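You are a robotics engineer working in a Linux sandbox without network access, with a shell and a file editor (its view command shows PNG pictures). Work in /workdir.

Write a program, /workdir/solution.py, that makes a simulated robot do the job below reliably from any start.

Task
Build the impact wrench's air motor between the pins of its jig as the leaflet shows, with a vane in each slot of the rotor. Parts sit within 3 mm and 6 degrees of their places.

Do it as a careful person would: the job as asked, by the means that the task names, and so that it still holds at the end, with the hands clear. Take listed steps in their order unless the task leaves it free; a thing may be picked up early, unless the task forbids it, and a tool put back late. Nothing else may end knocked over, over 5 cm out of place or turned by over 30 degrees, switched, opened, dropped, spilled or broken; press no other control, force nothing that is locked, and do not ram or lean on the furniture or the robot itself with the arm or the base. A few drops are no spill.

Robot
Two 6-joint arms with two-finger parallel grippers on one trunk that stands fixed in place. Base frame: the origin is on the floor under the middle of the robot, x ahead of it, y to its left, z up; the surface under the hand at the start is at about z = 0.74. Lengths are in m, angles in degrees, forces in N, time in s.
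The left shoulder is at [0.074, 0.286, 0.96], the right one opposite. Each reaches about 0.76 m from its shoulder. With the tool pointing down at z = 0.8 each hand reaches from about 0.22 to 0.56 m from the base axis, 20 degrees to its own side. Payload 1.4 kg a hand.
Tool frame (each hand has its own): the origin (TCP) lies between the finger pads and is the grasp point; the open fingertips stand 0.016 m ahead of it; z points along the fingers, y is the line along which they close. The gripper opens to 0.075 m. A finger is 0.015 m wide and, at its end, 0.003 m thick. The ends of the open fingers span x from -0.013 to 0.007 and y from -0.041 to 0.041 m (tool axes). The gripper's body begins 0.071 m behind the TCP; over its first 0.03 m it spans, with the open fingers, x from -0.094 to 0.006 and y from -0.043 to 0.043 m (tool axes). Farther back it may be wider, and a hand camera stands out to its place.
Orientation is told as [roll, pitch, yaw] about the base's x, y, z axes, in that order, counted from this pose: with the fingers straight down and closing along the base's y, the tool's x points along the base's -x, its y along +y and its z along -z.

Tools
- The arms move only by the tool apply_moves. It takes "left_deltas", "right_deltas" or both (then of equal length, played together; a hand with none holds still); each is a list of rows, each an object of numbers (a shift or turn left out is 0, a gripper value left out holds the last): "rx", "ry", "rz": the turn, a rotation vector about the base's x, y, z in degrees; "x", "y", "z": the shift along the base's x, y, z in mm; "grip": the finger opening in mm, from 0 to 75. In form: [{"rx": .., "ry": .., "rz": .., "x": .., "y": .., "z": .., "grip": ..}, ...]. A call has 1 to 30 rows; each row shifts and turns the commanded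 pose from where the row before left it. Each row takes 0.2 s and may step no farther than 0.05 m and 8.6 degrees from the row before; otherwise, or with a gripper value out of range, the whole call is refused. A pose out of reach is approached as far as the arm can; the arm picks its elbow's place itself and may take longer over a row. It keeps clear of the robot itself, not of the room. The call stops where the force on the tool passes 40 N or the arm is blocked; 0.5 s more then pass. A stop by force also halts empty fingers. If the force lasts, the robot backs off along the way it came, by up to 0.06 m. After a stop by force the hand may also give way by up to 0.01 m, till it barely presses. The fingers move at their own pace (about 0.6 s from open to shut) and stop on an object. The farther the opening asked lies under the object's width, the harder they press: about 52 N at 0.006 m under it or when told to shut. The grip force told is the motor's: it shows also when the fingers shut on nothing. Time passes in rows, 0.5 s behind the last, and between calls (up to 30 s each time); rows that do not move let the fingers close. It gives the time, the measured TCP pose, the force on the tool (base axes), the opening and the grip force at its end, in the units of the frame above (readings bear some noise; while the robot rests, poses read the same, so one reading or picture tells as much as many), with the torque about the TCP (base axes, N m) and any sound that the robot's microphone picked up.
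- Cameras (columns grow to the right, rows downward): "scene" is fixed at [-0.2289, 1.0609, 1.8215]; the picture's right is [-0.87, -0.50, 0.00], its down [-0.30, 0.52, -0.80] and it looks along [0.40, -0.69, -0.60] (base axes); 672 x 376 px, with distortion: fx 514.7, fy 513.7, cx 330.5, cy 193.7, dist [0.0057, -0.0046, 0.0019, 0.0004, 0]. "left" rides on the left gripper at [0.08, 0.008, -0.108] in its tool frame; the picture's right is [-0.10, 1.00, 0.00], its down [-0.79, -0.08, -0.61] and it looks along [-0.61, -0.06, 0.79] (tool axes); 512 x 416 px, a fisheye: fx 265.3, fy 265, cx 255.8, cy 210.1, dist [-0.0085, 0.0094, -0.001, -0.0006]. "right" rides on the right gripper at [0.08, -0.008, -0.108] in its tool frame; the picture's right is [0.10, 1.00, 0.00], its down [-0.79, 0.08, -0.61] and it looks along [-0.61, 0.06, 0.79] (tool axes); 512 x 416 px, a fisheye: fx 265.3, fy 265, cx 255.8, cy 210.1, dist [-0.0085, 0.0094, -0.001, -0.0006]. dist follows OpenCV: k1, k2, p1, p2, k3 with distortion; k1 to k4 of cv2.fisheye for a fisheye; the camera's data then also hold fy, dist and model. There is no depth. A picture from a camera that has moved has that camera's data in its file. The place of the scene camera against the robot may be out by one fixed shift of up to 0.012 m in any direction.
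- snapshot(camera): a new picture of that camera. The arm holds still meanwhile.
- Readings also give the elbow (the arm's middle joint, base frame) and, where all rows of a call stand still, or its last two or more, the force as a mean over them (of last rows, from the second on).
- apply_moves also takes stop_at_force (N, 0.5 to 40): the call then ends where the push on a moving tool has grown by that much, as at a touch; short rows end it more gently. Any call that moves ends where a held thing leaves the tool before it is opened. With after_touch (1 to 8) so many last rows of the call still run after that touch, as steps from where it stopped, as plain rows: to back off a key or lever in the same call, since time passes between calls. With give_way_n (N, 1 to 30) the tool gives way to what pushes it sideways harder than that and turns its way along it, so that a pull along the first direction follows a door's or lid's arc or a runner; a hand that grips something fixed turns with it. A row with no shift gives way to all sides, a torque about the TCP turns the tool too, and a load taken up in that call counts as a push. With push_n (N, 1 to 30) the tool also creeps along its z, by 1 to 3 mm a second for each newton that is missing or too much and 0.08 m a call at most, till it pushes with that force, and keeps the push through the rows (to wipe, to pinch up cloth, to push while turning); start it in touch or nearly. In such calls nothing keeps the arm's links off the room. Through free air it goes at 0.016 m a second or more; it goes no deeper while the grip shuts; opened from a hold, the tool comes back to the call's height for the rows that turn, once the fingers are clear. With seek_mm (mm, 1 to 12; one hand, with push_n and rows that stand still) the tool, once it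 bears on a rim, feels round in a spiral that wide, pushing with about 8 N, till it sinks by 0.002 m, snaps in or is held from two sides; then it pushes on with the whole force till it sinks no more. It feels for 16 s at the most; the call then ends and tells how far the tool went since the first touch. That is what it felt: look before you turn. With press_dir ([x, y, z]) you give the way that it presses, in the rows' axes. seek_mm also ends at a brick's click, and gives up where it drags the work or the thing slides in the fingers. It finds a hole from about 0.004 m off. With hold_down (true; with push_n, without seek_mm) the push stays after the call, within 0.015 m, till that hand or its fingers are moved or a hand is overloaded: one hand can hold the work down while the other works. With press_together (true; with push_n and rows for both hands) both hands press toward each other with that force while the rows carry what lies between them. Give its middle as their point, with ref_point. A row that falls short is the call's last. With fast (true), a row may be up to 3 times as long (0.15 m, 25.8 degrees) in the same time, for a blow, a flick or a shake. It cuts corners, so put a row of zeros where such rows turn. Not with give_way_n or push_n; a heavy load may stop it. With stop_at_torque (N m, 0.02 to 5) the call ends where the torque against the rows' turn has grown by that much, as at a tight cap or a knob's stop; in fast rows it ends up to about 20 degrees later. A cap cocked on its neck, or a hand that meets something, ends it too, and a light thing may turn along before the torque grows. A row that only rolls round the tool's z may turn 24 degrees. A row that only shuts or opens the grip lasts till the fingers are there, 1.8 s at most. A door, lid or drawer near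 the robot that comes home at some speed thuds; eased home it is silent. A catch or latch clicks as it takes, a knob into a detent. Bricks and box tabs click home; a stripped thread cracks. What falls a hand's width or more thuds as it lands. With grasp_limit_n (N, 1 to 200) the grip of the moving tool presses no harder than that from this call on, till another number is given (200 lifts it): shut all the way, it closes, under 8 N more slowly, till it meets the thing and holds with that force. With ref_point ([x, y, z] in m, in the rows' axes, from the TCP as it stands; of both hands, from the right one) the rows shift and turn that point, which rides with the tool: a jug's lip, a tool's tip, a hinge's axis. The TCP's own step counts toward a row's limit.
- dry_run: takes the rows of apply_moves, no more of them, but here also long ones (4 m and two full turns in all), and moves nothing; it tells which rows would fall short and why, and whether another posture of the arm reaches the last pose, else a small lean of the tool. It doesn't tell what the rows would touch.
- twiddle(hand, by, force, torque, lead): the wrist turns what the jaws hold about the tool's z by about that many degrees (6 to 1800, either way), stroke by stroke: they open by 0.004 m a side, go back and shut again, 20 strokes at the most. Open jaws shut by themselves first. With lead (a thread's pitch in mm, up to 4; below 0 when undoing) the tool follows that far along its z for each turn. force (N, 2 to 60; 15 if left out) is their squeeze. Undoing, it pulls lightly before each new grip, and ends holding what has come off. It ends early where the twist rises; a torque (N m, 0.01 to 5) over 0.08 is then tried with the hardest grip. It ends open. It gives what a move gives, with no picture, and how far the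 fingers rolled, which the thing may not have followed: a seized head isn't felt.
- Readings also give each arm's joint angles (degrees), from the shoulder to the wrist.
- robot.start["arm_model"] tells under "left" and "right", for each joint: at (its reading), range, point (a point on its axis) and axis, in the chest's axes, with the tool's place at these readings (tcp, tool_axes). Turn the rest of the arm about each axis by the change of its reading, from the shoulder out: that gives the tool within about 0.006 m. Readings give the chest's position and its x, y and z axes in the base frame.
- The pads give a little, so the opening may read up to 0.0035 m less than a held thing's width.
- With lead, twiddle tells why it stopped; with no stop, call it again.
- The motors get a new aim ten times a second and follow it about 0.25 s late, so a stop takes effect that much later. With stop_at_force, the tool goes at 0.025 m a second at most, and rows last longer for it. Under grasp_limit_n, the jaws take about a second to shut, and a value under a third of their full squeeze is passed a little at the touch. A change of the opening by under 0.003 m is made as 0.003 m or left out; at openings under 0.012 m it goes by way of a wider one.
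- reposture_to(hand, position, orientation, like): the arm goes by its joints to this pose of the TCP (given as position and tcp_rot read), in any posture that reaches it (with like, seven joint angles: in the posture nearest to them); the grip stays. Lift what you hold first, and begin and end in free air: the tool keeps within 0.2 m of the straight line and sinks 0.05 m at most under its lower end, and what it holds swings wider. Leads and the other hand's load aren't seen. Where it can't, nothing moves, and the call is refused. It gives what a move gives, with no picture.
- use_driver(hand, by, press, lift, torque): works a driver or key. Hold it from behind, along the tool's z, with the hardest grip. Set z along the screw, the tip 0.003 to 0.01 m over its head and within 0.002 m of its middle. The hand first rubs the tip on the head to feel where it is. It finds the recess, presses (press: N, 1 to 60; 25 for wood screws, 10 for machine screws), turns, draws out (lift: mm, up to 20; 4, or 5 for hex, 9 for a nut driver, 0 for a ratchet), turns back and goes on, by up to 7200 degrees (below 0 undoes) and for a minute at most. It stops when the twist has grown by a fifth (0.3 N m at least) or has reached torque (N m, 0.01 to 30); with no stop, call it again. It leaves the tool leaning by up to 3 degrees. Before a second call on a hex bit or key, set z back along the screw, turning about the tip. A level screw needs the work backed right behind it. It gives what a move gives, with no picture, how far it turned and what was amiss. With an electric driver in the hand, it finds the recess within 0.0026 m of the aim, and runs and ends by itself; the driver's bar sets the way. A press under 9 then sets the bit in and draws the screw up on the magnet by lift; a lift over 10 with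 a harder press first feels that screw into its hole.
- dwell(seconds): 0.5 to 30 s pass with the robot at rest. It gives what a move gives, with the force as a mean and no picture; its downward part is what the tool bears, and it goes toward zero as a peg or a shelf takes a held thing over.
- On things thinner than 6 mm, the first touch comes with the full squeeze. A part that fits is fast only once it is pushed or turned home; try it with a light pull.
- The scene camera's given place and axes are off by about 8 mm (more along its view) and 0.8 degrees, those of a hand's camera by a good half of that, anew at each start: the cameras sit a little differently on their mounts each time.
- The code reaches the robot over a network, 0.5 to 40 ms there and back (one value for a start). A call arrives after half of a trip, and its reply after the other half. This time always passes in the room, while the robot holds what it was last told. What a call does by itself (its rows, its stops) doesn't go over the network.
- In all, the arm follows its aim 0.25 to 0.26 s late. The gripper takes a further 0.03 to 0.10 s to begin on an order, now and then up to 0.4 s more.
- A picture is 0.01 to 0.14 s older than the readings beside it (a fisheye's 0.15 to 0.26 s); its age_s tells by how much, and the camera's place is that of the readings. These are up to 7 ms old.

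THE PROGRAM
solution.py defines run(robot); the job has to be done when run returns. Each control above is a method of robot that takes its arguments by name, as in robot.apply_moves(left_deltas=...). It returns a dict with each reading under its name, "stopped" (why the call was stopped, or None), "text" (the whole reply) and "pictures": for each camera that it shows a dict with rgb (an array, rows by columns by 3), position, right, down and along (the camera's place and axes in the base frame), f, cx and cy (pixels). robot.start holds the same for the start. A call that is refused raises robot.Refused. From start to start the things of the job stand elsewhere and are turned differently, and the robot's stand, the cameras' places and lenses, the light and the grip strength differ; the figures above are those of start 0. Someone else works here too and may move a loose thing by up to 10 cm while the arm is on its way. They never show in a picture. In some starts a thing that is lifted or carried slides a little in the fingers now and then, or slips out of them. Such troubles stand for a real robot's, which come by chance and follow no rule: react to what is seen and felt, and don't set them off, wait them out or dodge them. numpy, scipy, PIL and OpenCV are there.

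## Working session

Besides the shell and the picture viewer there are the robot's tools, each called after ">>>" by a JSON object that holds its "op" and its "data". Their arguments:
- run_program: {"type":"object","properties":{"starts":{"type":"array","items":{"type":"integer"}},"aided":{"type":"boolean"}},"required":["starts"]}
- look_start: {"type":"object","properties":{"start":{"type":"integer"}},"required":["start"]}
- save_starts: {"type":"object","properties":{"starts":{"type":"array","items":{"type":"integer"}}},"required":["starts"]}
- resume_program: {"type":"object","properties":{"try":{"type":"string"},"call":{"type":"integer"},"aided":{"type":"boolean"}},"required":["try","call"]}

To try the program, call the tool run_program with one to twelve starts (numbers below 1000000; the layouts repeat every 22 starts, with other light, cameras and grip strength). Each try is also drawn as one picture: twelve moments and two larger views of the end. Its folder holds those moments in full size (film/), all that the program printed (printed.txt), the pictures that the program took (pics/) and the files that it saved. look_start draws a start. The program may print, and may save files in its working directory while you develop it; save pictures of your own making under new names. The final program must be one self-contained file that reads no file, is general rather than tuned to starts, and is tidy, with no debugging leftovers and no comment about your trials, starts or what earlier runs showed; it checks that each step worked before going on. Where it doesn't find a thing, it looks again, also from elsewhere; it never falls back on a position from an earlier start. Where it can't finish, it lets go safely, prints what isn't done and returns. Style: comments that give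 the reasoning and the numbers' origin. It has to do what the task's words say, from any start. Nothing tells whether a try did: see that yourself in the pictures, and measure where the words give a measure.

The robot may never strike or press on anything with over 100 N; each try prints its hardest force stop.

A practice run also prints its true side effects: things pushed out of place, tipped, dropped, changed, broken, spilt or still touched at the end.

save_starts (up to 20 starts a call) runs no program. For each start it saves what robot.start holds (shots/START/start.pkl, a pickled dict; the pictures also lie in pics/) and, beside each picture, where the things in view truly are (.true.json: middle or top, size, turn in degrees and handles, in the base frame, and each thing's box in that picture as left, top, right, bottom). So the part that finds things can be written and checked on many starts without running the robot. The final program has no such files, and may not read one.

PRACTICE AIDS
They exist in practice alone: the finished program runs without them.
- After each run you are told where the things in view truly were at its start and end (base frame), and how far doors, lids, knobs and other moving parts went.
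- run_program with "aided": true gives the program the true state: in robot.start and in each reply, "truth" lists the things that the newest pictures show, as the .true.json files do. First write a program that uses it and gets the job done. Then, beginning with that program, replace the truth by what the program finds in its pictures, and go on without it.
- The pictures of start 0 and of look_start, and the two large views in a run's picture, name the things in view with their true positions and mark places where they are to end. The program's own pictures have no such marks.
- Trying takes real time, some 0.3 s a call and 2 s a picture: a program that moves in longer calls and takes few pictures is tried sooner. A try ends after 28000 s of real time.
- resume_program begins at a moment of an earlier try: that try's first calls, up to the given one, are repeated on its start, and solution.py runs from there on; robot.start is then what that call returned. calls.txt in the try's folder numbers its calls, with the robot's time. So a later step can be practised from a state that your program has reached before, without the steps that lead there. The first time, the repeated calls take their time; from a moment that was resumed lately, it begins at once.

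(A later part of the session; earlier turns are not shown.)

```bash
cd /workdir && grep -n "SHAFT_R" src/25_parts.py | head; awk '/^\[418\] plan rotor/,/^\[445\]/' runs/056_start431/log.txt | cut -c1-220; grep -h "shut at" runs/056_start431/log.txt | tr '\n' ' '; cat src/50_arm.py
```

```text
165:    SHAFT_R, SHAFT_TOP, STUB_R, STUB = 5.0, 60.6, 4.5, 11.0
168:        self.solids = [Round(self.RADIUS, 0, self.HEIGHT), Round(self.SHAFT_R, 0, self.SHAFT_TOP),
172:        return np.vstack([flanks(self.SHAFT_R - 0.3, self.HEIGHT, self.SHAFT_TOP, eye),
173:                          arc(self.SHAFT_R, self.SHAFT_TOP, step=1.5),
[418] plan rotor right merit 76 pick yaw -1 lean 45 set yaw 69 lean 45 goal [-0.7  0.6 28. ] y39.4 t0.0 0.2s
[418] >> close_on
[423] look right A tool [-11.7   2.7 117.1] corr [-0.5  1.1 -0.5 -0.2  0.   0.1] lag [-2.6  0.7 -0.2] open 33.8 
[423]   see_seated rotor True 0.75/161 [-0.4  0.2 27.9] y-30.2 t0.0 moved [ 0.3 -0.4 -0.1  0.   0.   0.4]
[426] look right A tool [-8.   2.6 98. ] corr [-1.8  2.7  0.2 -0.1 -0.1  0.3] lag [-1.2  1.4 -0.6] open 33.8 
[426]   see_seated rotor True 0.73/115 [-0.5  0.2 28.1] y-30.4 t0.0 moved [-0.1  0.1  0.2 -0.  -0.  -0.2]
[429] look right A tool [-8.6 -0.8 90.5] corr [-1.6  2.4  0.3 -0.1 -0.2  0.4] lag [-1.7  0.7  1.9] open 33.8 
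[429]   see_seated rotor True 0.64/96 [-0.1  0.1 28. ] y-29.9 t0.0 moved [ 0.4 -0.1 -0.1 -0.   0.   0.4]
[432] look right A tool [-7.6  0.6 86.1] corr [-1.8  2.7  0.4 -0.2 -0.2  0.3] lag [-1.2  0.8  0.2] open 33.8 
[432]   see_seated rotor True 0.69/88 [ 0.2  0.3 28. ] y-30.0 t0.0 moved [ 0.2  0.1  0.1 -0.   0.  -0.1]
[433]   shut at 11.8
[435]   shut at 11.8
[437]   shut at 11.8
[438] << TROUBLE close_on the fingers missed the rotor
[438] PRINT the fingers missed the rotor; looking again
[438] STEP ['vane'] 3 doubt
[443] look right A tool [ -1.6   3.4 118.1] corr [-0.9  2.4  0.2 -0.1 -0.   0.3] lag [-0.6  0.7 -0.1] open 33.8 
[443]   see_seated rotor True 0.76/176 [-0.3 -0.1 28.2] y-29.5 t0.1 moved [-0.4 -0.4  0.2  0.1 -0.1  0.5]
[446] look right A tool [ -2.2   2.8 117. ] corr [-0.8  1.6 -0.2 -0.1  0.   0.2] lag [-1.3  1.  -0.7] open 33.8 
[446]   see_seated rotor True 0.75/156 [-0.3 -0.2 28.2] y-29.7 t0.0 moved [-0.  -0.  -0.  -0.   0.  -0.2]
[446]   slot -30 1.1
[446]   slot 90 None
[446]   slot 150 1.2
[446]   slot -150 1.0
[446]   slot -90 None
[450] look left A tool [ -0.4   4.6 119.2] corr [ 0.2  0.8  0.2  0.  -0.  -0. ] lag [-0.6  3.5  0.9] open 63.2 
[450]   see_seated rotor True 0.70/115 [ 0.1  0.1 28.2] y-29.8 t0.0 moved [ 0.4  0.2  0.1 -0.   0.  -0.1]
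[454] look right A tool [ -0.8  -1.8 118. ] corr [ 0.5 -1.3 -0.   0.2 -0.1 -0.4] lag [-1.4 -0.4  0.1] open 33.8 
[454]   see_seated rotor True 0.68/118 [ 0.  -0.5 27.8] y-29.5 t0.0 moved [-0.1 -0.6 -0.4  0.  -0.   0.3]
[457] look right A tool [ -0.9   0.3 117. ] corr [-0.1 -0.5 -0.2 -0.  -0.2 -0. ] lag [-0.8  0.9 -0.7] open 33.8 
[457]   see_seated rotor True 0.75/153 [-0.3 -0.3 28.1] y-29.6 t0.0 moved [-0.3  0.2  0.2 -0.  -0.  -0.1]
[461] look left A tool [  0.6   2.  120.5] corr [0.3 0.7 0.3 0.  0.1 0. ] lag [0.2 1.1 2.1] open 63.2 
[461]   see_seated rotor True 0.72/143 [ 0.3 -0.1 28.1] y-29.7 t0.0 moved [ 0.6  0.2  0.1  0.   0.1 -0.1]
[488] find rack True [ -30.5 -163.4   -1.4] y-83.7 t1.1 cpu 85
[488] find bronze end plate True [ 47.7 211.5   1.9] y-68.9 t1.3 cpu 86
[488] STEP ['vane'] 3 
[488] plan vane right merit 104 pick yaw 96 lean 45 set yaw 30 lean 40 goal [10.6  5.8 48.6] y-150.0 t5.0 0.2s
[488] plan vane none 0.1s
[488] plan vane none 0.1s
[488] plan vane none 0.1s
[488] plan vane right merit 41 pick yaw 96 lean 50 set yaw -30 lean 50 goal [-10.    5.9  43.1] y150.0 t0.0 0.1s
[488] plan vane right merit 65 pick yaw 96 lean 35 set yaw 30 lean 35 goal [-10.   -6.   43.1] y-150.0 t0.0 0.2s
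[488] plan rotor right merit 75 pick yaw -10 lean 45 set yaw 60 lean 45 goal [ 0.3 -0.1 28.1] y40.3 t0.0 0.1s
[488] >> close_on
[492] look right A tool [-10.3   3.9 117.2] corr [-1.   1.8 -0.1 -0.2  0.   0.2] lag [-1.8  0.7 -0.6] open 34.1 
[492]   see_seated rotor True 0.77/162 [-0.4  0.1 28.2] y-30.1 t0.0 moved [-0.7  0.2  0.1 -0.  -0.  -0.4]
[495] look right A tool [-8.2  2.6 99.6] corr [-1.3  1.9  0.4 -0.1 -0.2  0.2] lag [-1.6  1.6  0.5] open 34.1 
[495]   see_seated rotor True 0.69/96 [-0.1  0.  28.1] y-30.1 t0.0 moved [ 0.3 -0.1 -0.1  0.   0.  -0. ]
[498] look right A tool [-7.3  0.2 88.4] corr [-1.6  1.9  0.5 -0.1 -0.1  0.2] lag [-0.9  0.4  1. ] open 34.1 
[498]   see_seated rotor True 0.67/95 [ 0.1 -0.2 28.1] y-31.7 t0.0 moved [ 0.2 -0.2 -0.   0.   0.  -1.6]
[499]   shut at 9.0
[500] >> let_go
[504] look right A tool [ -2.3  -8.4 114.6] corr [-0.5  0.2 -0.4  0.2 -0.1 -0.1] lag [-0.5  1.2 -1.8] open 19.2 
[504]   see_seated rotor True 0.72/136 [ 0.1 -0.4 28. ] y40.9 t0.0 moved [-0.3 -0.3 -0.1  0.  -0.   0.6]
[504] plan rotor left merit 75 pick yaw -59 lean 50 set yaw -10 lean 50 goal [ 0.1 -0.4 28. ] y90.0 t0.0 0.2s
[504] >> close_on
[509] look left A tool [ -5.7   9.1 116.1] corr [ 0.3  1.2 -0.2  0.1  0.   0.1] lag [-1.9  0.8 -0.8] open 34.4 
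[509]   see_seated rotor True 0.68/96 [ 0.3  0.  28.1] y39.8 t0.0 moved [ 0.3  0.4  0.  -0.   0.  -1.1]
[512] look left A tool [ -4.4   5.1 100.6] corr [-0.6 -1.1  0.2  0.  -0.1 -0. ] lag [-1.6  0.9  2.3] open 34.4 
[512]   see_seated rotor True 0.45/96 [ 0.2  0.1 28. ] y39.9 t0.0 moved [-0.2  0.  -0.1 -0.  -0.   0.1]
[515] look left A tool [-2.5  8.6 87. ] corr [0.5 1.2 0.3 0.1 0.1 0.2] lag [-1.2 -0.1  2.2] open 34.4 
[515]   see_seated rotor True 0.67/60 [ 0.5  0.1 28.4] y48.8 t0.1 moved [ 0.4  0.1  0.4  0.  -0.   8.9]
[518] look left A tool [-4.6  5.7 86.9] corr [ 0.6  0.1 -0.4 -0.  -0.2 -0.1] lag [-1.   0.1  2.3] open 34.4 
[518]   see_seated rotor True 0.61/51 [-0.2  0.  27.9] y48.8 t0.0 moved [-0.7 -0.1 -0.5 -0.   0.   0. ]
[519]   shut at 9.3
[520] >> let_go
[524] look left A tool [ -9.2  -1.3 114.1] corr [-1.7 -2.2 -0.7  0.   0.  -0.2] lag [-0.7  0.6 -0.2] open 19.2 
[524]   see_seated rotor True 0.69/126 [-0.  -0.3 28.1] y89.4 t0.0 moved [-0.1  0.2  0.  -0.  -0.  -0.6]
[524] plan vane right merit 104 pick yaw 96 lean 45 set yaw 29 lean 40 goal [10.3  5.6 48.6] y-150.6 t5.0 0.2s
[524] >> close_on
[530] look right A tool [ -53.9 -133.2   76.1] corr [-0.3 -0.6  1.5 -0.7  0.1 -0.1] lag [-1.8  1.5  1.3] open 24.2 
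[530]   see rack True 0.75/149 [ -31.  -166.7    2.1] y-83.6 t0.7 moved [-0.5 -3.4  3.5 -0.8  0.6  0.1]
[533] look right - tool [ -51.1 -136.6   58.1] corr [-0.3 -0.9  1.5 -0.7  0.1 -0.1] lag [-0.8  1.9  0.9] open 24.2 
[533]   see rack True 0.75/189 [ -30.8 -169.3    2. ] y-83.9 t0.7 moved [ 0.2 -2.6 -0.2 -0.  -0.  -0.3]
[536] look right - tool [ -52.4 -140.3   47.6] corr [-0.4 -1.1  1.6 -0.7  0.1 -0.1] lag [-1.6  1.   0.1] open 24.2 
[536]   see rack True 0.71/214 [ -30.9 -169.1    2.1] y-84.0 t0.6 moved [-0.1  0.2  0.2  0.1  0.1 -0. ]
[537]   shut at 1.9
[541]   grip 0.54/56 [-0.8 -0.1 -0.8  0.1  0.  -0. ]
[541] look right A tool [ 10.6   6.5 137.1] corr [ 0.1 -0.7  0.1  0.2 -0.3 -0. ] lag [-1.   0.9  1.9] open 1.9 held [11.4  6.8 96.2] y-150.8 t4.8
[541] >> enter [  6.9 -12.   40. ] y120.0 t5.0
[541] >> align [  6.9 -12.   43. ] y120.0 t5.0
[544]   grip 0.54/20 [ 0.  0.  0.  0. -0. -0.]
[544] look right A tool [ 10.4   8.  111.6] corr [-0.8  1.6  0.2  0.1 -0.3  0.1] lag [-1.   0.6  1.4] open 1.9 held [11.4  8.5 70.7] y-150.2 t4.6
[544]   see_seated rotor True 0.65/161 [-0.3 -0.7 28.1] y89.5 t0.0 moved [-0.3 -0.5  0.1  0.  -0.   0.1]
[544]   miss [-0.9 -2.2 -0.4  0.2  0.4  0.3]
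[547]   grip 0.54/18 [ 0.  0.  0.  0. -0. -0.]
[547] look right A tool [  9.8   6.1 110.5] corr [-0.7  1.7  0.1  0.1 -0.3  0.1] lag [-2.4  0.9 -0.1] open 1.9 held [10.4  6.4 69.5] y-150.7 t5.1
[547]   see_seated rotor True 0.66/157 [ 0.  -0.4 28. ] y89.1 t0.0 moved [ 0.4  0.3 -0.1  0.   0.  -0.4]
[547]   miss [ 1.4 -0.9 -1.6  0.1 -0.2  0.1]
[550]   grip 0.48/24 [-0. -0. -0.  0. -0. -0.]
[550] look right A tool [ 12.3   6.6 113. ] corr [-0.6  1.6  0.3  0.1 -0.1  0.2] lag [-1.   1.5  1.5] open 1.9 held [12.8  7.  72.1] y-151.0 t5.2
[550]   see_seated rotor True 0.65/175 [ 0.  -0.6 28. ] y89.4 t0.0 moved [ 0.  -0.2 -0.  -0.  -0.   0.2]
[550]   miss [-0.9 -0.3  1.2 -0.1 -0.2 -0.3]
[550] >> lower [  6.9 -12.   33. ] y120.0 t5.0
[553] look right A tool [10.6  5.4 99.5] corr [-1.   1.5 -0.1  0.2 -0.2  0.2] lag [-1.4  1.2 -0.5] open 1.9 held [11.1  5.9 58.6] y-150.7 t5.1
[553]   see_seated rotor True 0.67/156 [ 0.  -0.7 28.1] y88.8 t0.0 moved [-0.  -0.1  0.2  0.  -0.  -0.5]
[553]   miss [ 0.7 -0.4 -2.6 -0.1 -0.2  0.5]
[553] << lower -2.6
[553] >> seat [  6.9 -12.   27. ] y120.0 t5.0
[553] >> lower [  6.9 -12.   27. ] y120.0 t5.0
[556] look right A tool [10.9  5.6 94.4] corr [-0.9  1.  -0.1  0.3 -0.3  0.2] lag [-1.3  2.1  0.2] open 1.9 held [11.4  6.1 53.5] y-151.1 t5.2
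[556]   see_seated rotor True 0.62/175 [ 0.2 -0.5 28. ] y88.8 t0.0 moved [ 0.2  0.3 -0.1  0.   0.  -0. ]
[556]   miss [ 0.8 -0.3 -1.6 -0.2 -0.2  0.1]
[556] << lower -1.6
[556] >> lower [ 5.2 -9.  20.5] y120.0 t5.0
[559] look right A tool [10.9  5.6 88.7] corr [-0.6  1.5 -0.2  0.2 -0.3  0.2] lag [1.3 3.1 1.3] open 1.9 held [11.8  6.3 47.8] y-151.1 t4.6
[559]   see_seated rotor True 0.65/149 [-0.1 -0.7 28.2] y88.9 t0.0 moved [-0.3 -0.3  0.2  0.  -0.   0.1]
[559]   miss [-3.5 -0.4 -0.6 -0.2  0.4  0. ]
[559] << lower -0.6
[559] >> let_go
[563] look right A tool [  8.4   3.3 113.3] corr [-0.9  1.3 -0.4  0.2 -0.2  0.3] lag [-0.9  0.9 -1.9] open 13.0 
[563]   see_seated rotor True 0.69/175 [-0.1 -0.6 28.1] y89.5 t0.0 moved [ 0.1  0.1 -0.2 -0.   0.   0.5]
[567] look left A tool [ -2.5  -0.2 119.6] corr [-0.4  0.1  0.2 -0.1 -0.2  0. ] lag [-2.1 -0.3  1.3] open 19.2 
[567]   see_seated rotor True 0.76/140 [-0.4  0.2 28.2] y89.2 t0.1 moved [-0.4  0.8  0.2  0.  -0.  -0.3]
[567]   slot 29 0.7
[567] STEP ['vane'] 2 
[567] plan vane right merit 107 pick yaw 96 lean 45 set yaw 30 lean 40 goal [ 9.9  6.2 48.7] y-150.0 t5.0 0.3s
[567] plan vane none 0.2s
[567] plan vane none 0.1s
[567] plan vane none 0.1s
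[567] plan vane left merit 54 pick yaw -84 lean 50 set yaw -30 lean 50 goal [-10.7   6.2  43.2] y-30.0 t0.0 0.2s
[567] plan vane right merit 65 pick yaw 96 lean 35 set yaw 30 lean 35 goal [-10.7  -5.7  43.2] y-150.0 t0.0 0.4s
[567] plan vane right merit 65 pick yaw 96 lean 35 set yaw 29 lean 35 goal [-10.8  -5.6  43.2] y-150.8 t0.0 0.3s
[567] >> close_on
[573] look right A tool [ -97.8 -148.4   79. ] corr [-1.3  0.3  0.8 -0.3  0.2 -0.4] lag [-0.8  1.1  0.6] open 23.9 
[573]   see rack True 0.82/133 [ -32.3 -166.1    1.2] y-83.9 t0.4 moved [-1.4  3.  -0.9  0.4  0.1  0. ]
[576] look right - tool [ -98.  -147.8   58.7] corr [-1.4  0.2  0.8 -0.3  0.2 -0.4] lag [-1.2  0.5  0.5] open 23.9 
[576]   see rack True 0.80/158 [ -32.2 -167.1    1.1] y-84.1 t0.4 moved [ 0.2 -1.1 -0.1  0.2 -0.  -0.1]
[579] look right - tool [ -96.9 -148.3   48.7] corr [-1.4  0.1  0.8 -0.3  0.2 -0.4] lag [-1.1  0.4  0.4] open 23.9 
[579]   see rack True 0.81/171 [ -32.3 -167.8    0.7] y-84.3 t0.5 moved [-0.1 -0.7 -0.4  0.  -0.1 -0.2]
[580]   shut at 1.9
[584]   grip 0.48/49 [-0.7  0.1 -1.   0.   0.  -0. ]
[584] look right A tool [-20.2 -10.  136.3] corr [ 0.5 -0.9  0.1  0.1 -0.  -0.1] lag [-1.5  1.3 -1.4] open 1.9 held [-12.5  -5.3  93.1] y-150.8 t0.2
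[584] >> enter [-6.2 10.8 40. ] y120.0 t0.0
[584] >> align [-6.2 10.8 43. ] y120.0 t0.0
[587]   grip 0.69/48 [-0.2 -0.5 -0.3 -0.1  0.   0. ]
[587] look right A tool [-20.1  -7.1 116.8] corr [-0.5  1.7  0.1 -0.1 -0.1  0.1] lag [-1.4  2.   1. ] open 1.9 held [-11.7  -3.3  74.2] y-150.5 t0.7
[587]   see_seated rotor True 0.73/145 [ 0.2 -0.4 28. ] y89.3 t0.0 moved [ 0.6 -0.6 -0.2  0.   0.1  0.1]
[587]   miss [-0.7 -3.3  3.1  0.6  0.3  0.2]
[590]   grip 0.61/49 [ 0.   0.1  0.1  0.  -0.  -0. ]
[590] look right A tool [-18.  -12.2 113.7] corr [-0.6  1.6  0.4 -0.   0.   0.2] lag [-0.6  0.4  0.7] open 1.9 held [-10.1  -8.1  70.9] y-150.9 t0.2
[590]   see_seated rotor True 0.81/152 [ 0.3 -0.6 28.2] y89.5 t0.0 moved [ 0.1 -0.1  0.1  0.  -0.   0.2]
[590]   miss [ 0.2  1.5 -0.3 -0.1 -0.2 -0.4]
[593]   grip 0.63/51 [ 0.9  0.2  1.3 -0.1 -0.  -0. ]
[593] look right A tool [-19.  -11.4 114. ] corr [-0.4  1.8  0.5 -0.  -0.   0.2] lag [-1.5  0.5  0.7] open 1.9 held [-11.3  -7.3  69.6] y-150.5 t0.3
[593]   see_seated rotor True 0.79/125 [ 0.3 -0.7 28.2] y89.3 t0.0 moved [-0.  -0.1  0.  -0.  -0.  -0.2]
[593]   miss [ 0.8  0.1 -1.6 -0.  -0.3  0.2]
[593] >> lower [-6.2 10.8 33. ] y120.0 t0.0
[596] look right A tool [-18.9 -11.5 104.4] corr [-0.5  1.7 -0.1 -0.   0.   0.3] lag [-1.7  0.2  0.1] open 1.9 held [-11.   -7.   60.1] y-150.5 t0.4
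[596]   see_seated rotor True 0.80/117 [ 0.2 -0.8 28.2] y88.9 t0.0 moved [-0.1 -0.1 -0.1  0.  -0.  -0.4]
[596]   miss [ 0.3 -0.1 -1.1 -0.3  0.1  0.6]
[596] << lower -1.1
[596] >> seat [-6.2 10.8 27. ] y120.0 t0.0
[596] >> lower [-6.2 10.8 27. ] y120.0 t0.0
[599] look right A tool [-18.6 -11.4  99.3] corr [-0.4  1.2  0.3  0.1 -0.1  0.2] lag [-1.4  0.8  0.8] open 1.9 held [-10.7  -6.8  55. ] y-150.9 t0.5
[599]   see_seated rotor True 0.77/119 [ 0.2 -0.6 28. ] y89.1 t0.0 moved [ 0.   0.3 -0.1  0.   0.   0.2]
[599]   miss [ 0.1  0.1 -0.1 -0.5  0.1  0. ]
[599] << lower -0.1
[599] >> lower [-5.2  9.  15. ] y120.0 t0.0
[602] look right A tool [-18.3 -11.1  87.3] corr [-0.1  0.4  0.2  0.  -0.   0.1] lag [-3.3  0.6  1. ] open 1.9 held [-10.8  -6.7  42.9] y-150.9 t0.6
[602]   see_seated rotor True 0.80/69 [ 0.4 -0.8 28.3] y88.8 t0.0 moved [ 0.2 -0.3  0.2 -0.  -0.  -0.3]
[602]   miss [ 2.2 -0.2 -0.4 -0.5 -0.4  0.3]
[602] << lower -0.4
[602] >> let_go
[606] look right A tool [-16.  -10.1 112.4] corr [-0.4  0.8 -0.6 -0.   0.   0. ] lag [-0.7  1.3 -1.1] open 13.0 
[606]   see_seated rotor True 0.74/180 [ 0.3 -0.3 28.2] y89.6 t0.0 moved [-0.2  0.5 -0.  -0.  -0.   0.8]
[606]   slot -150 1.5
[606] STEP ['bronze end plate'] 1 
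[609] look right A tool [  0.    1.1 119.1] corr [ 0.5 -0.5  0.1 -0.  -0.1 -0. ] lag [-0.5  1.7  1. ] open 13.0 
[609]   see_seated rotor True 0.73/176 [ 0.1 -0.4 28.1] y89.7 t0.0 moved [-0.1 -0.1 -0.1  0.   0.   0.1]
[609]   slot 90 1.6
[609]   slot 150 1.3
[609]   slot -150 1.0
[609]   slot -90 1.8
[609]   slot -30 1.9
[613] look left A tool [ -2.1   1.4 120.9] corr [-0.5  0.   0.2  0.1 -0.1 -0. ] lag [-1.6  1.4  2.6] open 19.2 
[613]   see_seated rotor True 0.73/126 [ 0.4 -0.1 28.3] y90.2 t0.1 moved [ 0.3  0.3  0.2  0.  -0.1  0.5]
[617] look right A tool [ -0.7  -1.1 119.3] corr [ 0.6 -1.4  0.3  0.2  0.1 -0.3] lag [-1.3  0.4  1. ] open 13.0 
[617]   see_seated rotor True 0.66/105 [ 0.8 -0.8 28. ] y88.4 t0.0 moved [ 0.3 -0.7 -0.3 -0.   0.1 -1.8]
[620] look right A tool [ -1.3   0.3 115.8] corr [ 0.1 -0.7 -0.3 -0.  -0.1  0. ] lag [-1.4  1.1 -1.9] open 13.0 
[620]   see_seated rotor True 0.74/158 [-0.1 -0.5 28.3] y90.0 t0.1 moved [-0.8  0.3  0.3  0.  -0.1  1.5]
[624] look left A tool [  0.6   0.  120.1] corr [0.3 0.4 0.3 0.1 0.  0.1] lag [ 0.3 -0.5  1.8] open 19.2 
[624]   see_seated rotor True 0.76/122 [ 0.3  0.2 28.2] y89.7 t0.1 moved [ 0.4  0.7 -0.1 -0.1  0.1 -0.2]
[624] plan bronze end plate left merit 41 pick yaw -27 lean 46 set yaw -48 lean 45 goal [ 0.  0. 68.] y-90.0 t0.0 0.1s
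[624] >> close_on
[628] look left A tool [ 40.4 217.7  55.8] corr [0.7 1.7 1.6 0.3 0.6 0. ] lag [-1.   1.  -0.6] open 75.0 
[628]   see bronze end plate True 0.58/251 [ 50.3 213.6   1.6] y-69.1 t0.9 moved [ 2.6  2.  -0.3 -0.1  0.4 -0.2]
[631] look left - tool [ 43.4 217.4  30.3] corr [0.7 1.8 1.6 0.3 0.7 0. ] lag [-0.7  1.2  0.3] open 75.0 
[631]   see bronze end plate True 0.54/251 [ 51.5 213.1   1.5] y-69.8 t0.5 moved [ 1.2 -0.5 -0.1 -0.2  0.4 -0.7]
[634] look left - tool [ 43.7 215.4  20.2] corr [0.6 1.9 1.6 0.3 0.7 0. ] lag [-1.4 -0.2  1.2] open 75.0 
[634]   see bronze end plate True 0.46/249 [ 51.5 211.9   1.7] y-69.8 t0.9 moved [-0.  -1.2  0.2 -0.3 -0.4  0. ]
[635]   shut at 53.3
[640]   grip 0.48/224 [-0.9 -0.   0.7  0.3  0.1  0.4]
[640] look left A tool [ -7.3   6.7 112.3] corr [-0.8  0.1 -0.9  0.1 -0.1  0.1] lag [-0.9  0.4 -1.9] open 53.3 held [-1.  -0.2 93.7] y-90.3 t0.6
[640] >> enter [ 0.   0.  84.5] y-90.0 t0.0
[640] >> align [ 0.   0.  87.5] y-90.0 t0.0
[643]   grip 0.49/226 [-0.4 -0.   0.7  0.3 -0.1  0.2]
[643] look left A tool [ -4.6   7.7 108.5] corr [-0.2  0.5 -0.5  0.1 -0.   0.1] lag [0.2 0.7 0.2] open 53.3 held [ 2.2  0.  89.8] y-90.4 t0.3
[643]   miss [-0.   2.2  2.3 -0.1 -0.3 -0.4]
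[646]   grip 0.47/225 [-0.  -0.1 -0.   0.2 -0.   0.1]
[646] look left A tool [ -5.2   5.2 106.7] corr [-0.1  0.4 -0.7  0.1 -0.   0.1] lag [ 1.8 -1.5  1. ] open 53.3 held [ 1.8 -2.6 88.2] y-90.1 t0.6
[646]   miss [ 2.6  1.8  0.7  0.5 -0.5 -0.1]
[649]   grip 0.48/225 [-0.2 -0.   0.3  0.2 -0.1  0.1]
[649] look left A tool [ -6.5   7.9 107.9] corr [0.1 0.8 0.1 0.1 0.  0. ] lag [ 1.1 -0.4  1.6] open 53.3 held [ 0.5 -0.  89.1] y-90.3 t0.3
[649]   miss [ 0.   0.5  1.6 -0.1 -0.2 -0.3]
[649] >> lower [ 0.   0.  77.5] y-90.0 t0.0
[652] look left A tool [-4.8  4.4 98.4] corr [-0.3 -0.2 -0.1 -0.  -0.2 -0. ] lag [ 3.8 -2.8  4. ] open 53.3 held [ 2.7 -3.6 79.9] y-90.8 t1.5
[652]   miss [ 3.6  2.7  2.4  1.5 -0.2 -0.8]
[652] << lower 2.4
[652] >> seat [ 0.  0. 68.] y-90.0 t0.0
[652] >> lower [ 0.  0. 68.] y-90.0 t0.0
[655] look left A tool [-4.6  4.2 89.8] corr [ 0.2 -0.2 -0.5 -0.1 -0.2 -0.1] lag [ 3.5 -3.1  5.3] open 53.3 held [ 2.9 -3.8 71.2] y-90.9 t1.5
[655]   miss [ 3.8  2.9  3.2  1.5 -0.2 -0.9]
[655] << lower 3.2
[655] >> lower [ 0.  0. 65.] y-90.0 t0.0
[658] look left A tool [-4.6  4.4 87.2] corr [ 0.3  0.3 -0.2 -0.1 -0.3 -0.2] lag [ 3.4 -3.3  5.5] open 53.3 held [ 2.9 -3.6 68.7] y-91.0 t1.7
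[658]   miss [ 3.6  2.9  3.7  1.6 -0.2 -1. ]
[658] << lower 3.7
[658] >> let_go
[662] look left A tool [ -5.    4.2 119.6] corr [-1.1 -0.9 -0.3  0.  -0.2 -0.1] lag [ 4.4 -2.3  2.9] open 63.2 
[662]   see_seated bronze end plate True 0.52/167 [-0.2 -0.1 68.4] y-90.2 t0.1 moved [-0.2 -0.1  0.4 -0.1 -0.1 -0.2]
[666] PRINT the air motor is built
[666] cpu 113
[41]   shut at 53.3 [110]   shut at 53.6 [152]   shut at 9.3 [206]   shut at 1.9 [240]   shut at 9.0 [259]   shut at 1.9 [305]   shut at 9.0 [321]   shut at 1.9 [366]   shut at 9.3 [385]   shut at 1.9 [433]   shut at 11.8 [435]   shut at 11.8 [437]   shut at 11.8 [499]   shut at 9.0 [519]   shut at 9.3 [537]   shut at 1.9 [580]   shut at 1.9 [635]   shut at 53.3 
# ---------------------------------------------------------------- moving an arm
# The room's frame is the jig's: the origin lies on the table under its middle, x points away from its label.

class Trouble(Exception):
    """A step did not work out; whoever started it looks again and tries anew."""


FINGERS_DOWN = np.diag([-1.0, 1.0, -1.0])
TABLE = 740.0  # height in the base frame
OPEN = 75.0
PAD = 11.0  # the middle of the pads' ends lies this far ahead of the TCP
OVER_ALL = 100.0  # loads travel this high: the pins and the rotor's shaft end 86 mm above the table


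def attitude(yaw, lean):
    """The tool with its fingers closing level. They lean by `lean` from straight down toward the heading `yaw`."""
    angles = np.stack(np.broadcast_arrays(-np.asarray(lean, float), yaw), -1)
    return Rotation.from_euler("yz", angles, degrees=True).as_matrix() @ FINGERS_DOWN


class Calibration:
    """Tells where the tools truly are from where they are read, and learns that from sightings of the jig.

    Offsets of the joints and a sag under gravity explain the readings' error to about 1 mm and 0.25 degrees;
    the rest is play. They are kept in a Kalman filter, with the place of the robot's base.
    """
    BASE = [25, 25, 4, 0.3, 0.3, 3]
    ARM = [1.5, 1.5, 1.5, 3, 2.5, 1] + [0.7] * 3 + [1, 1, 1, 0.25, 0.25, 0.25]  # offsets, sag, the hand on its flange
    PLAY = np.diag([1.3, 1.3, 1.3, 0.25, 0.25, 0.25]) ** 2

    def __init__(self):
        self.base = Pose(-EZ * TABLE)
        self.covariance = np.diag(self.BASE + 2 * self.ARM) ** 2
        self.values = np.zeros(len(self.covariance))

    def parts(self, arm, values):
        """The base's pose, the arm's offsets and sags, and the hand's pose on its flange."""
        offsets, sag, flange = np.split(values[6:].reshape(2, -1)[int(arm.side == "right")], [6, 9])
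        return self.base.moved(values[:3], values[3:6]), offsets, sag, Pose(flange[:3], turn(flange[3:]))

    def error(self, arm, reading, values):
        """The error as two factors: the true pose is first @ reading @ second."""
        base, offsets, sag, flange = self.parts(arm, values)
        joints = arm.chain.inverse(reading.p, reading.R)
        tool, points, axes = arm.chain.forward(joints)
        levers = (np.cross(tool @ [-20, 0, -90] - points[1:4], -EZ) * axes[1:4]).sum(1) / [300, 300, 100]
        bent = arm.chain.forward(joints + offsets + np.r_[0, sag * levers, 0, 0])[0]
        return base @ bent @ tool.inv(), flange

    def joints(self, arm, p, R):
        """The joints' readings for many tool poses in the room, with the sag as it is over the jig."""
        base, offsets, sag, _ = self.parts(arm, self.values)
        return arm.chain.inverse(base.inv() @ p, base.R.T @ R) - offsets - np.r_[0, sag * [1.4, 0.8, 0.4], 0, 0]

    def true(self, arm, reading, values=None):
        first, second = self.error(arm, reading, self.values if values is None else values)
        return first @ reading @ second

    def reading_for(self, arm, pose):
        reading = self.base.inv() @ pose
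        for _ in range(3):
            first, second = self.error(arm, reading, self.values)
            reading = first.inv() @ pose @ second.inv()
        return reading

    def slopes(self, arm, reading):
        """How the jig would seem to move with each of the values."""
        back = self.true(arm, reading).inv()
        return np.column_stack([(self.true(arm, reading, self.values + 0.01 * step) @ back).minus(Pose()) / 0.01
                                for step in np.eye(len(self.values))])

    def learn(self, arm, reading, jig):
        slopes = self.slopes(arm, reading)
        miss = jig.pose.minus(Pose())
        spread = slopes @ self.covariance @ slopes.T + self.PLAY + np.linalg.inv(jig.information + 1e-3 * np.eye(6))
        # A sighting far from all that was seen before tells more about the moment than about the arm.
        spread *= max(1.0, miss @ np.linalg.solve(spread, miss) / 20)
        gain = self.covariance @ slopes.T @ np.linalg.inv(spread)
        self.values = self.values - gain @ miss
        self.covariance = self.covariance - gain @ slopes @ self.covariance


class Arm:
    def __init__(self, robot, side, calibration):
        self.robot, self.side, self.calibration = robot, side, calibration
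        self.outward = 1 if side == "left" else -1
        start = robot.start
        chest = Pose(1000 * np.array(start["chest position"]), np.transpose(start["chest axes"]))
        self.chain = Chain(start["arm_model"][side], chest)
        self.held, self.squeezed = None, 0.0  # the thing between the fingers, and the opening as they shut on it
        self.take_readings(start)
        self.aim = self.reading  # what the arm was last told, in the terms of its readings
        self.slack = np.zeros(6)  # how far the last picture showed the tool from where that should put it
        self.told_mount = self.mount = self.reading.inv() @ View(start["pictures"][side]).told
        self.correction = Pose()  # from the calibration's pose of the tool to the one last seen
        self.travelled = True
        self.failed_at = []  # the tool's poses where a step went wrong; other ways are tried first from then on

    def take_readings(self, reply):
        rotation = Rotation.from_euler("xyz", reply[self.side + "_tcp_rot"], degrees=True).as_matrix() @ FINGERS_DOWN
        self.reading = Pose(1000 * np.array(reply[self.side + "_position"]), rotation)
        self.opening = 1000 * reply[self.side + "_grip_width"]
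        if reply.get("stopped"):
            self.aim = self.reading  # the robot goes on from where the tool is
        if self.held and self.opening < self.squeezed / 2:
            thing, self.held = self.held, None
            thing.lose(self.calibration.true(self, self.reading) @ thing.grip)
            raise Trouble(f"the {thing.shape.NAME} has slipped from the fingers")

    @property
    def goal(self):
        """Where the tool should be, going by what it was told."""
        return self.calibration.true(self, self.aim).moved(self.slack[:3], self.slack[3:])

    def play(self, rows):
        for first in range(0, len(rows), 30):
            reply = self.robot.apply_moves(**{self.side + "_deltas": rows[first:first + 30]})
            self.take_readings(reply)
            if reply["stopped"]:
                raise Trouble(f"the {self.side} arm was stopped ({reply['stopped']})")

    def follow(self, aims, pace, turning=6.0):
        """Goes through these aims by rows of at most `pace` mm and `turning` degrees."""
        rows = []
        for aim in aims:
            step = aim.minus(self.aim)
            for left in range(int(max(np.linalg.norm(step[:3]) / pace, np.linalg.norm(step[3:]) / turning)) + 1, 0, -1):
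                row = (aim.minus(self.aim) / left).round(1)  # the robot takes rows in tenths
                rows.append(dict(zip(("x", "y", "z", "rx", "ry", "rz"), row.tolist())))
                self.aim = self.aim.moved(row[:3], row[3:])
        self.play(rows)

    def aim_for(self, pose):
        return self.calibration.reading_for(self, pose.moved(-self.slack[:3], -self.slack[3:]))

    def move(self, *poses, pace=10.0, turning=6.0):
        """A short way through poses in the room."""
        self.follow([self.aim_for(pose) for pose in poses], pace, turning)

    def come_down(self, pose):
        """Friction and backlash leave each joint up to 0.3 degrees behind, which swallows a small step.
        So a fine move goes by way of a pose above, from which each joint arrives from the same side each time."""
        aim = self.aim_for(pose)
        joints = self.chain.inverse(aim.p + EZ * 10, aim.R)
        swung = self.chain.forward(joints + [0.6, -0.6, -0.2, 0.7, 1.6, -1.5])[0]  # sideways these cancel at the TCP
        self.follow([swung, aim], pace=4)

    def fingers(self, opening):
        self.play([{"grip": float(np.clip(opening, 0, OPEN))}])

    def lowest(self, pose):
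        """The height of the lowest point of the hand and its load."""
        points = Hand(self.opening).points
        if self.held:
            points = np.vstack([points, self.held.grip @ self.held.shape.points])
        return (pose @ points)[:, 2].min()

    def within_reach(self, aim, margin=0.5, elbow=Chain.LEAST_ELBOW):
        """An aim in free air, drawn toward the arm's waist till the joints have this margin and the elbow this bend."""
        inward = unit((self.chain.points[0] - aim.p) * [1, 1, 0])
        shifts = np.outer(np.arange(0, 150, 3.0), inward)
        joints = self.chain.inverse(aim.p + shifts, np.tile(aim.R, (len(shifts), 1, 1)))
        lack = np.maximum(margin - self.chain.room(joints), elbow - joints[:, 2]).clip(0)
        return aim.moved(shifts[lack.round().argmin()])

    def travel(self, pose):
        """Up, across over everything on the table, and down to a pose."""
        start = self.goal
        self.slack, self.correction, self.travelled = np.zeros(6), Pose(), True
        high = lambda at: at.moved(EZ * max(0.0, OVER_ALL - self.lowest(at)))
        first, last = (self.within_reach(self.aim_for(high(at))) for at in (start, pose))
        ends = [self.chain.inverse(aim.p, aim.R) for aim in (first, last)]
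        count = int(max(np.linalg.norm(last.p - first.p) / 28, np.abs(ends[1] - ends[0]).max() / 6)) + 1
        across = []
        for share in np.arange(count + 1) / count:
            # Turning as the joints would keeps them within their ranges.
            joints = ends[0] + share * (ends[1] - ends[0])
            aim = Pose(first.p + share * (last.p - first.p), self.chain.forward(joints)[0].R)
            # On the move, an elbow that is nearly straight overshoots to its end.
            across.append(self.within_reach(self.aim_for(high(self.calibration.true(self, aim))), 4, 48))
        self.follow([first, *across, last, self.aim_for(pose)], pace=30, turning=8)
        # In free air the tool trails its aim by 3 mm at most.
        # More shows that a row fell short, and the robot went on from there.
        for most in (4, 4, 12):
            if np.abs(self.reading.minus(self.aim) * [1, 1, 1, 2, 2, 2]).max() < most:
                return
            self.aim = self.reading
            self.move(pose)
        raise Trouble(f"the {self.side} arm doesn't get to where it is to go")

    def park(self):
        """Out of the other arm's way, beside its own shoulder."""
        pose = self.calibration.true(self, Pose([260, 400 * self.outward, TABLE + 250], attitude(20 * self.outward, 0)))
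        if np.linalg.norm(pose.p - self.goal.p) > 60:
            self.travel(pose)
```

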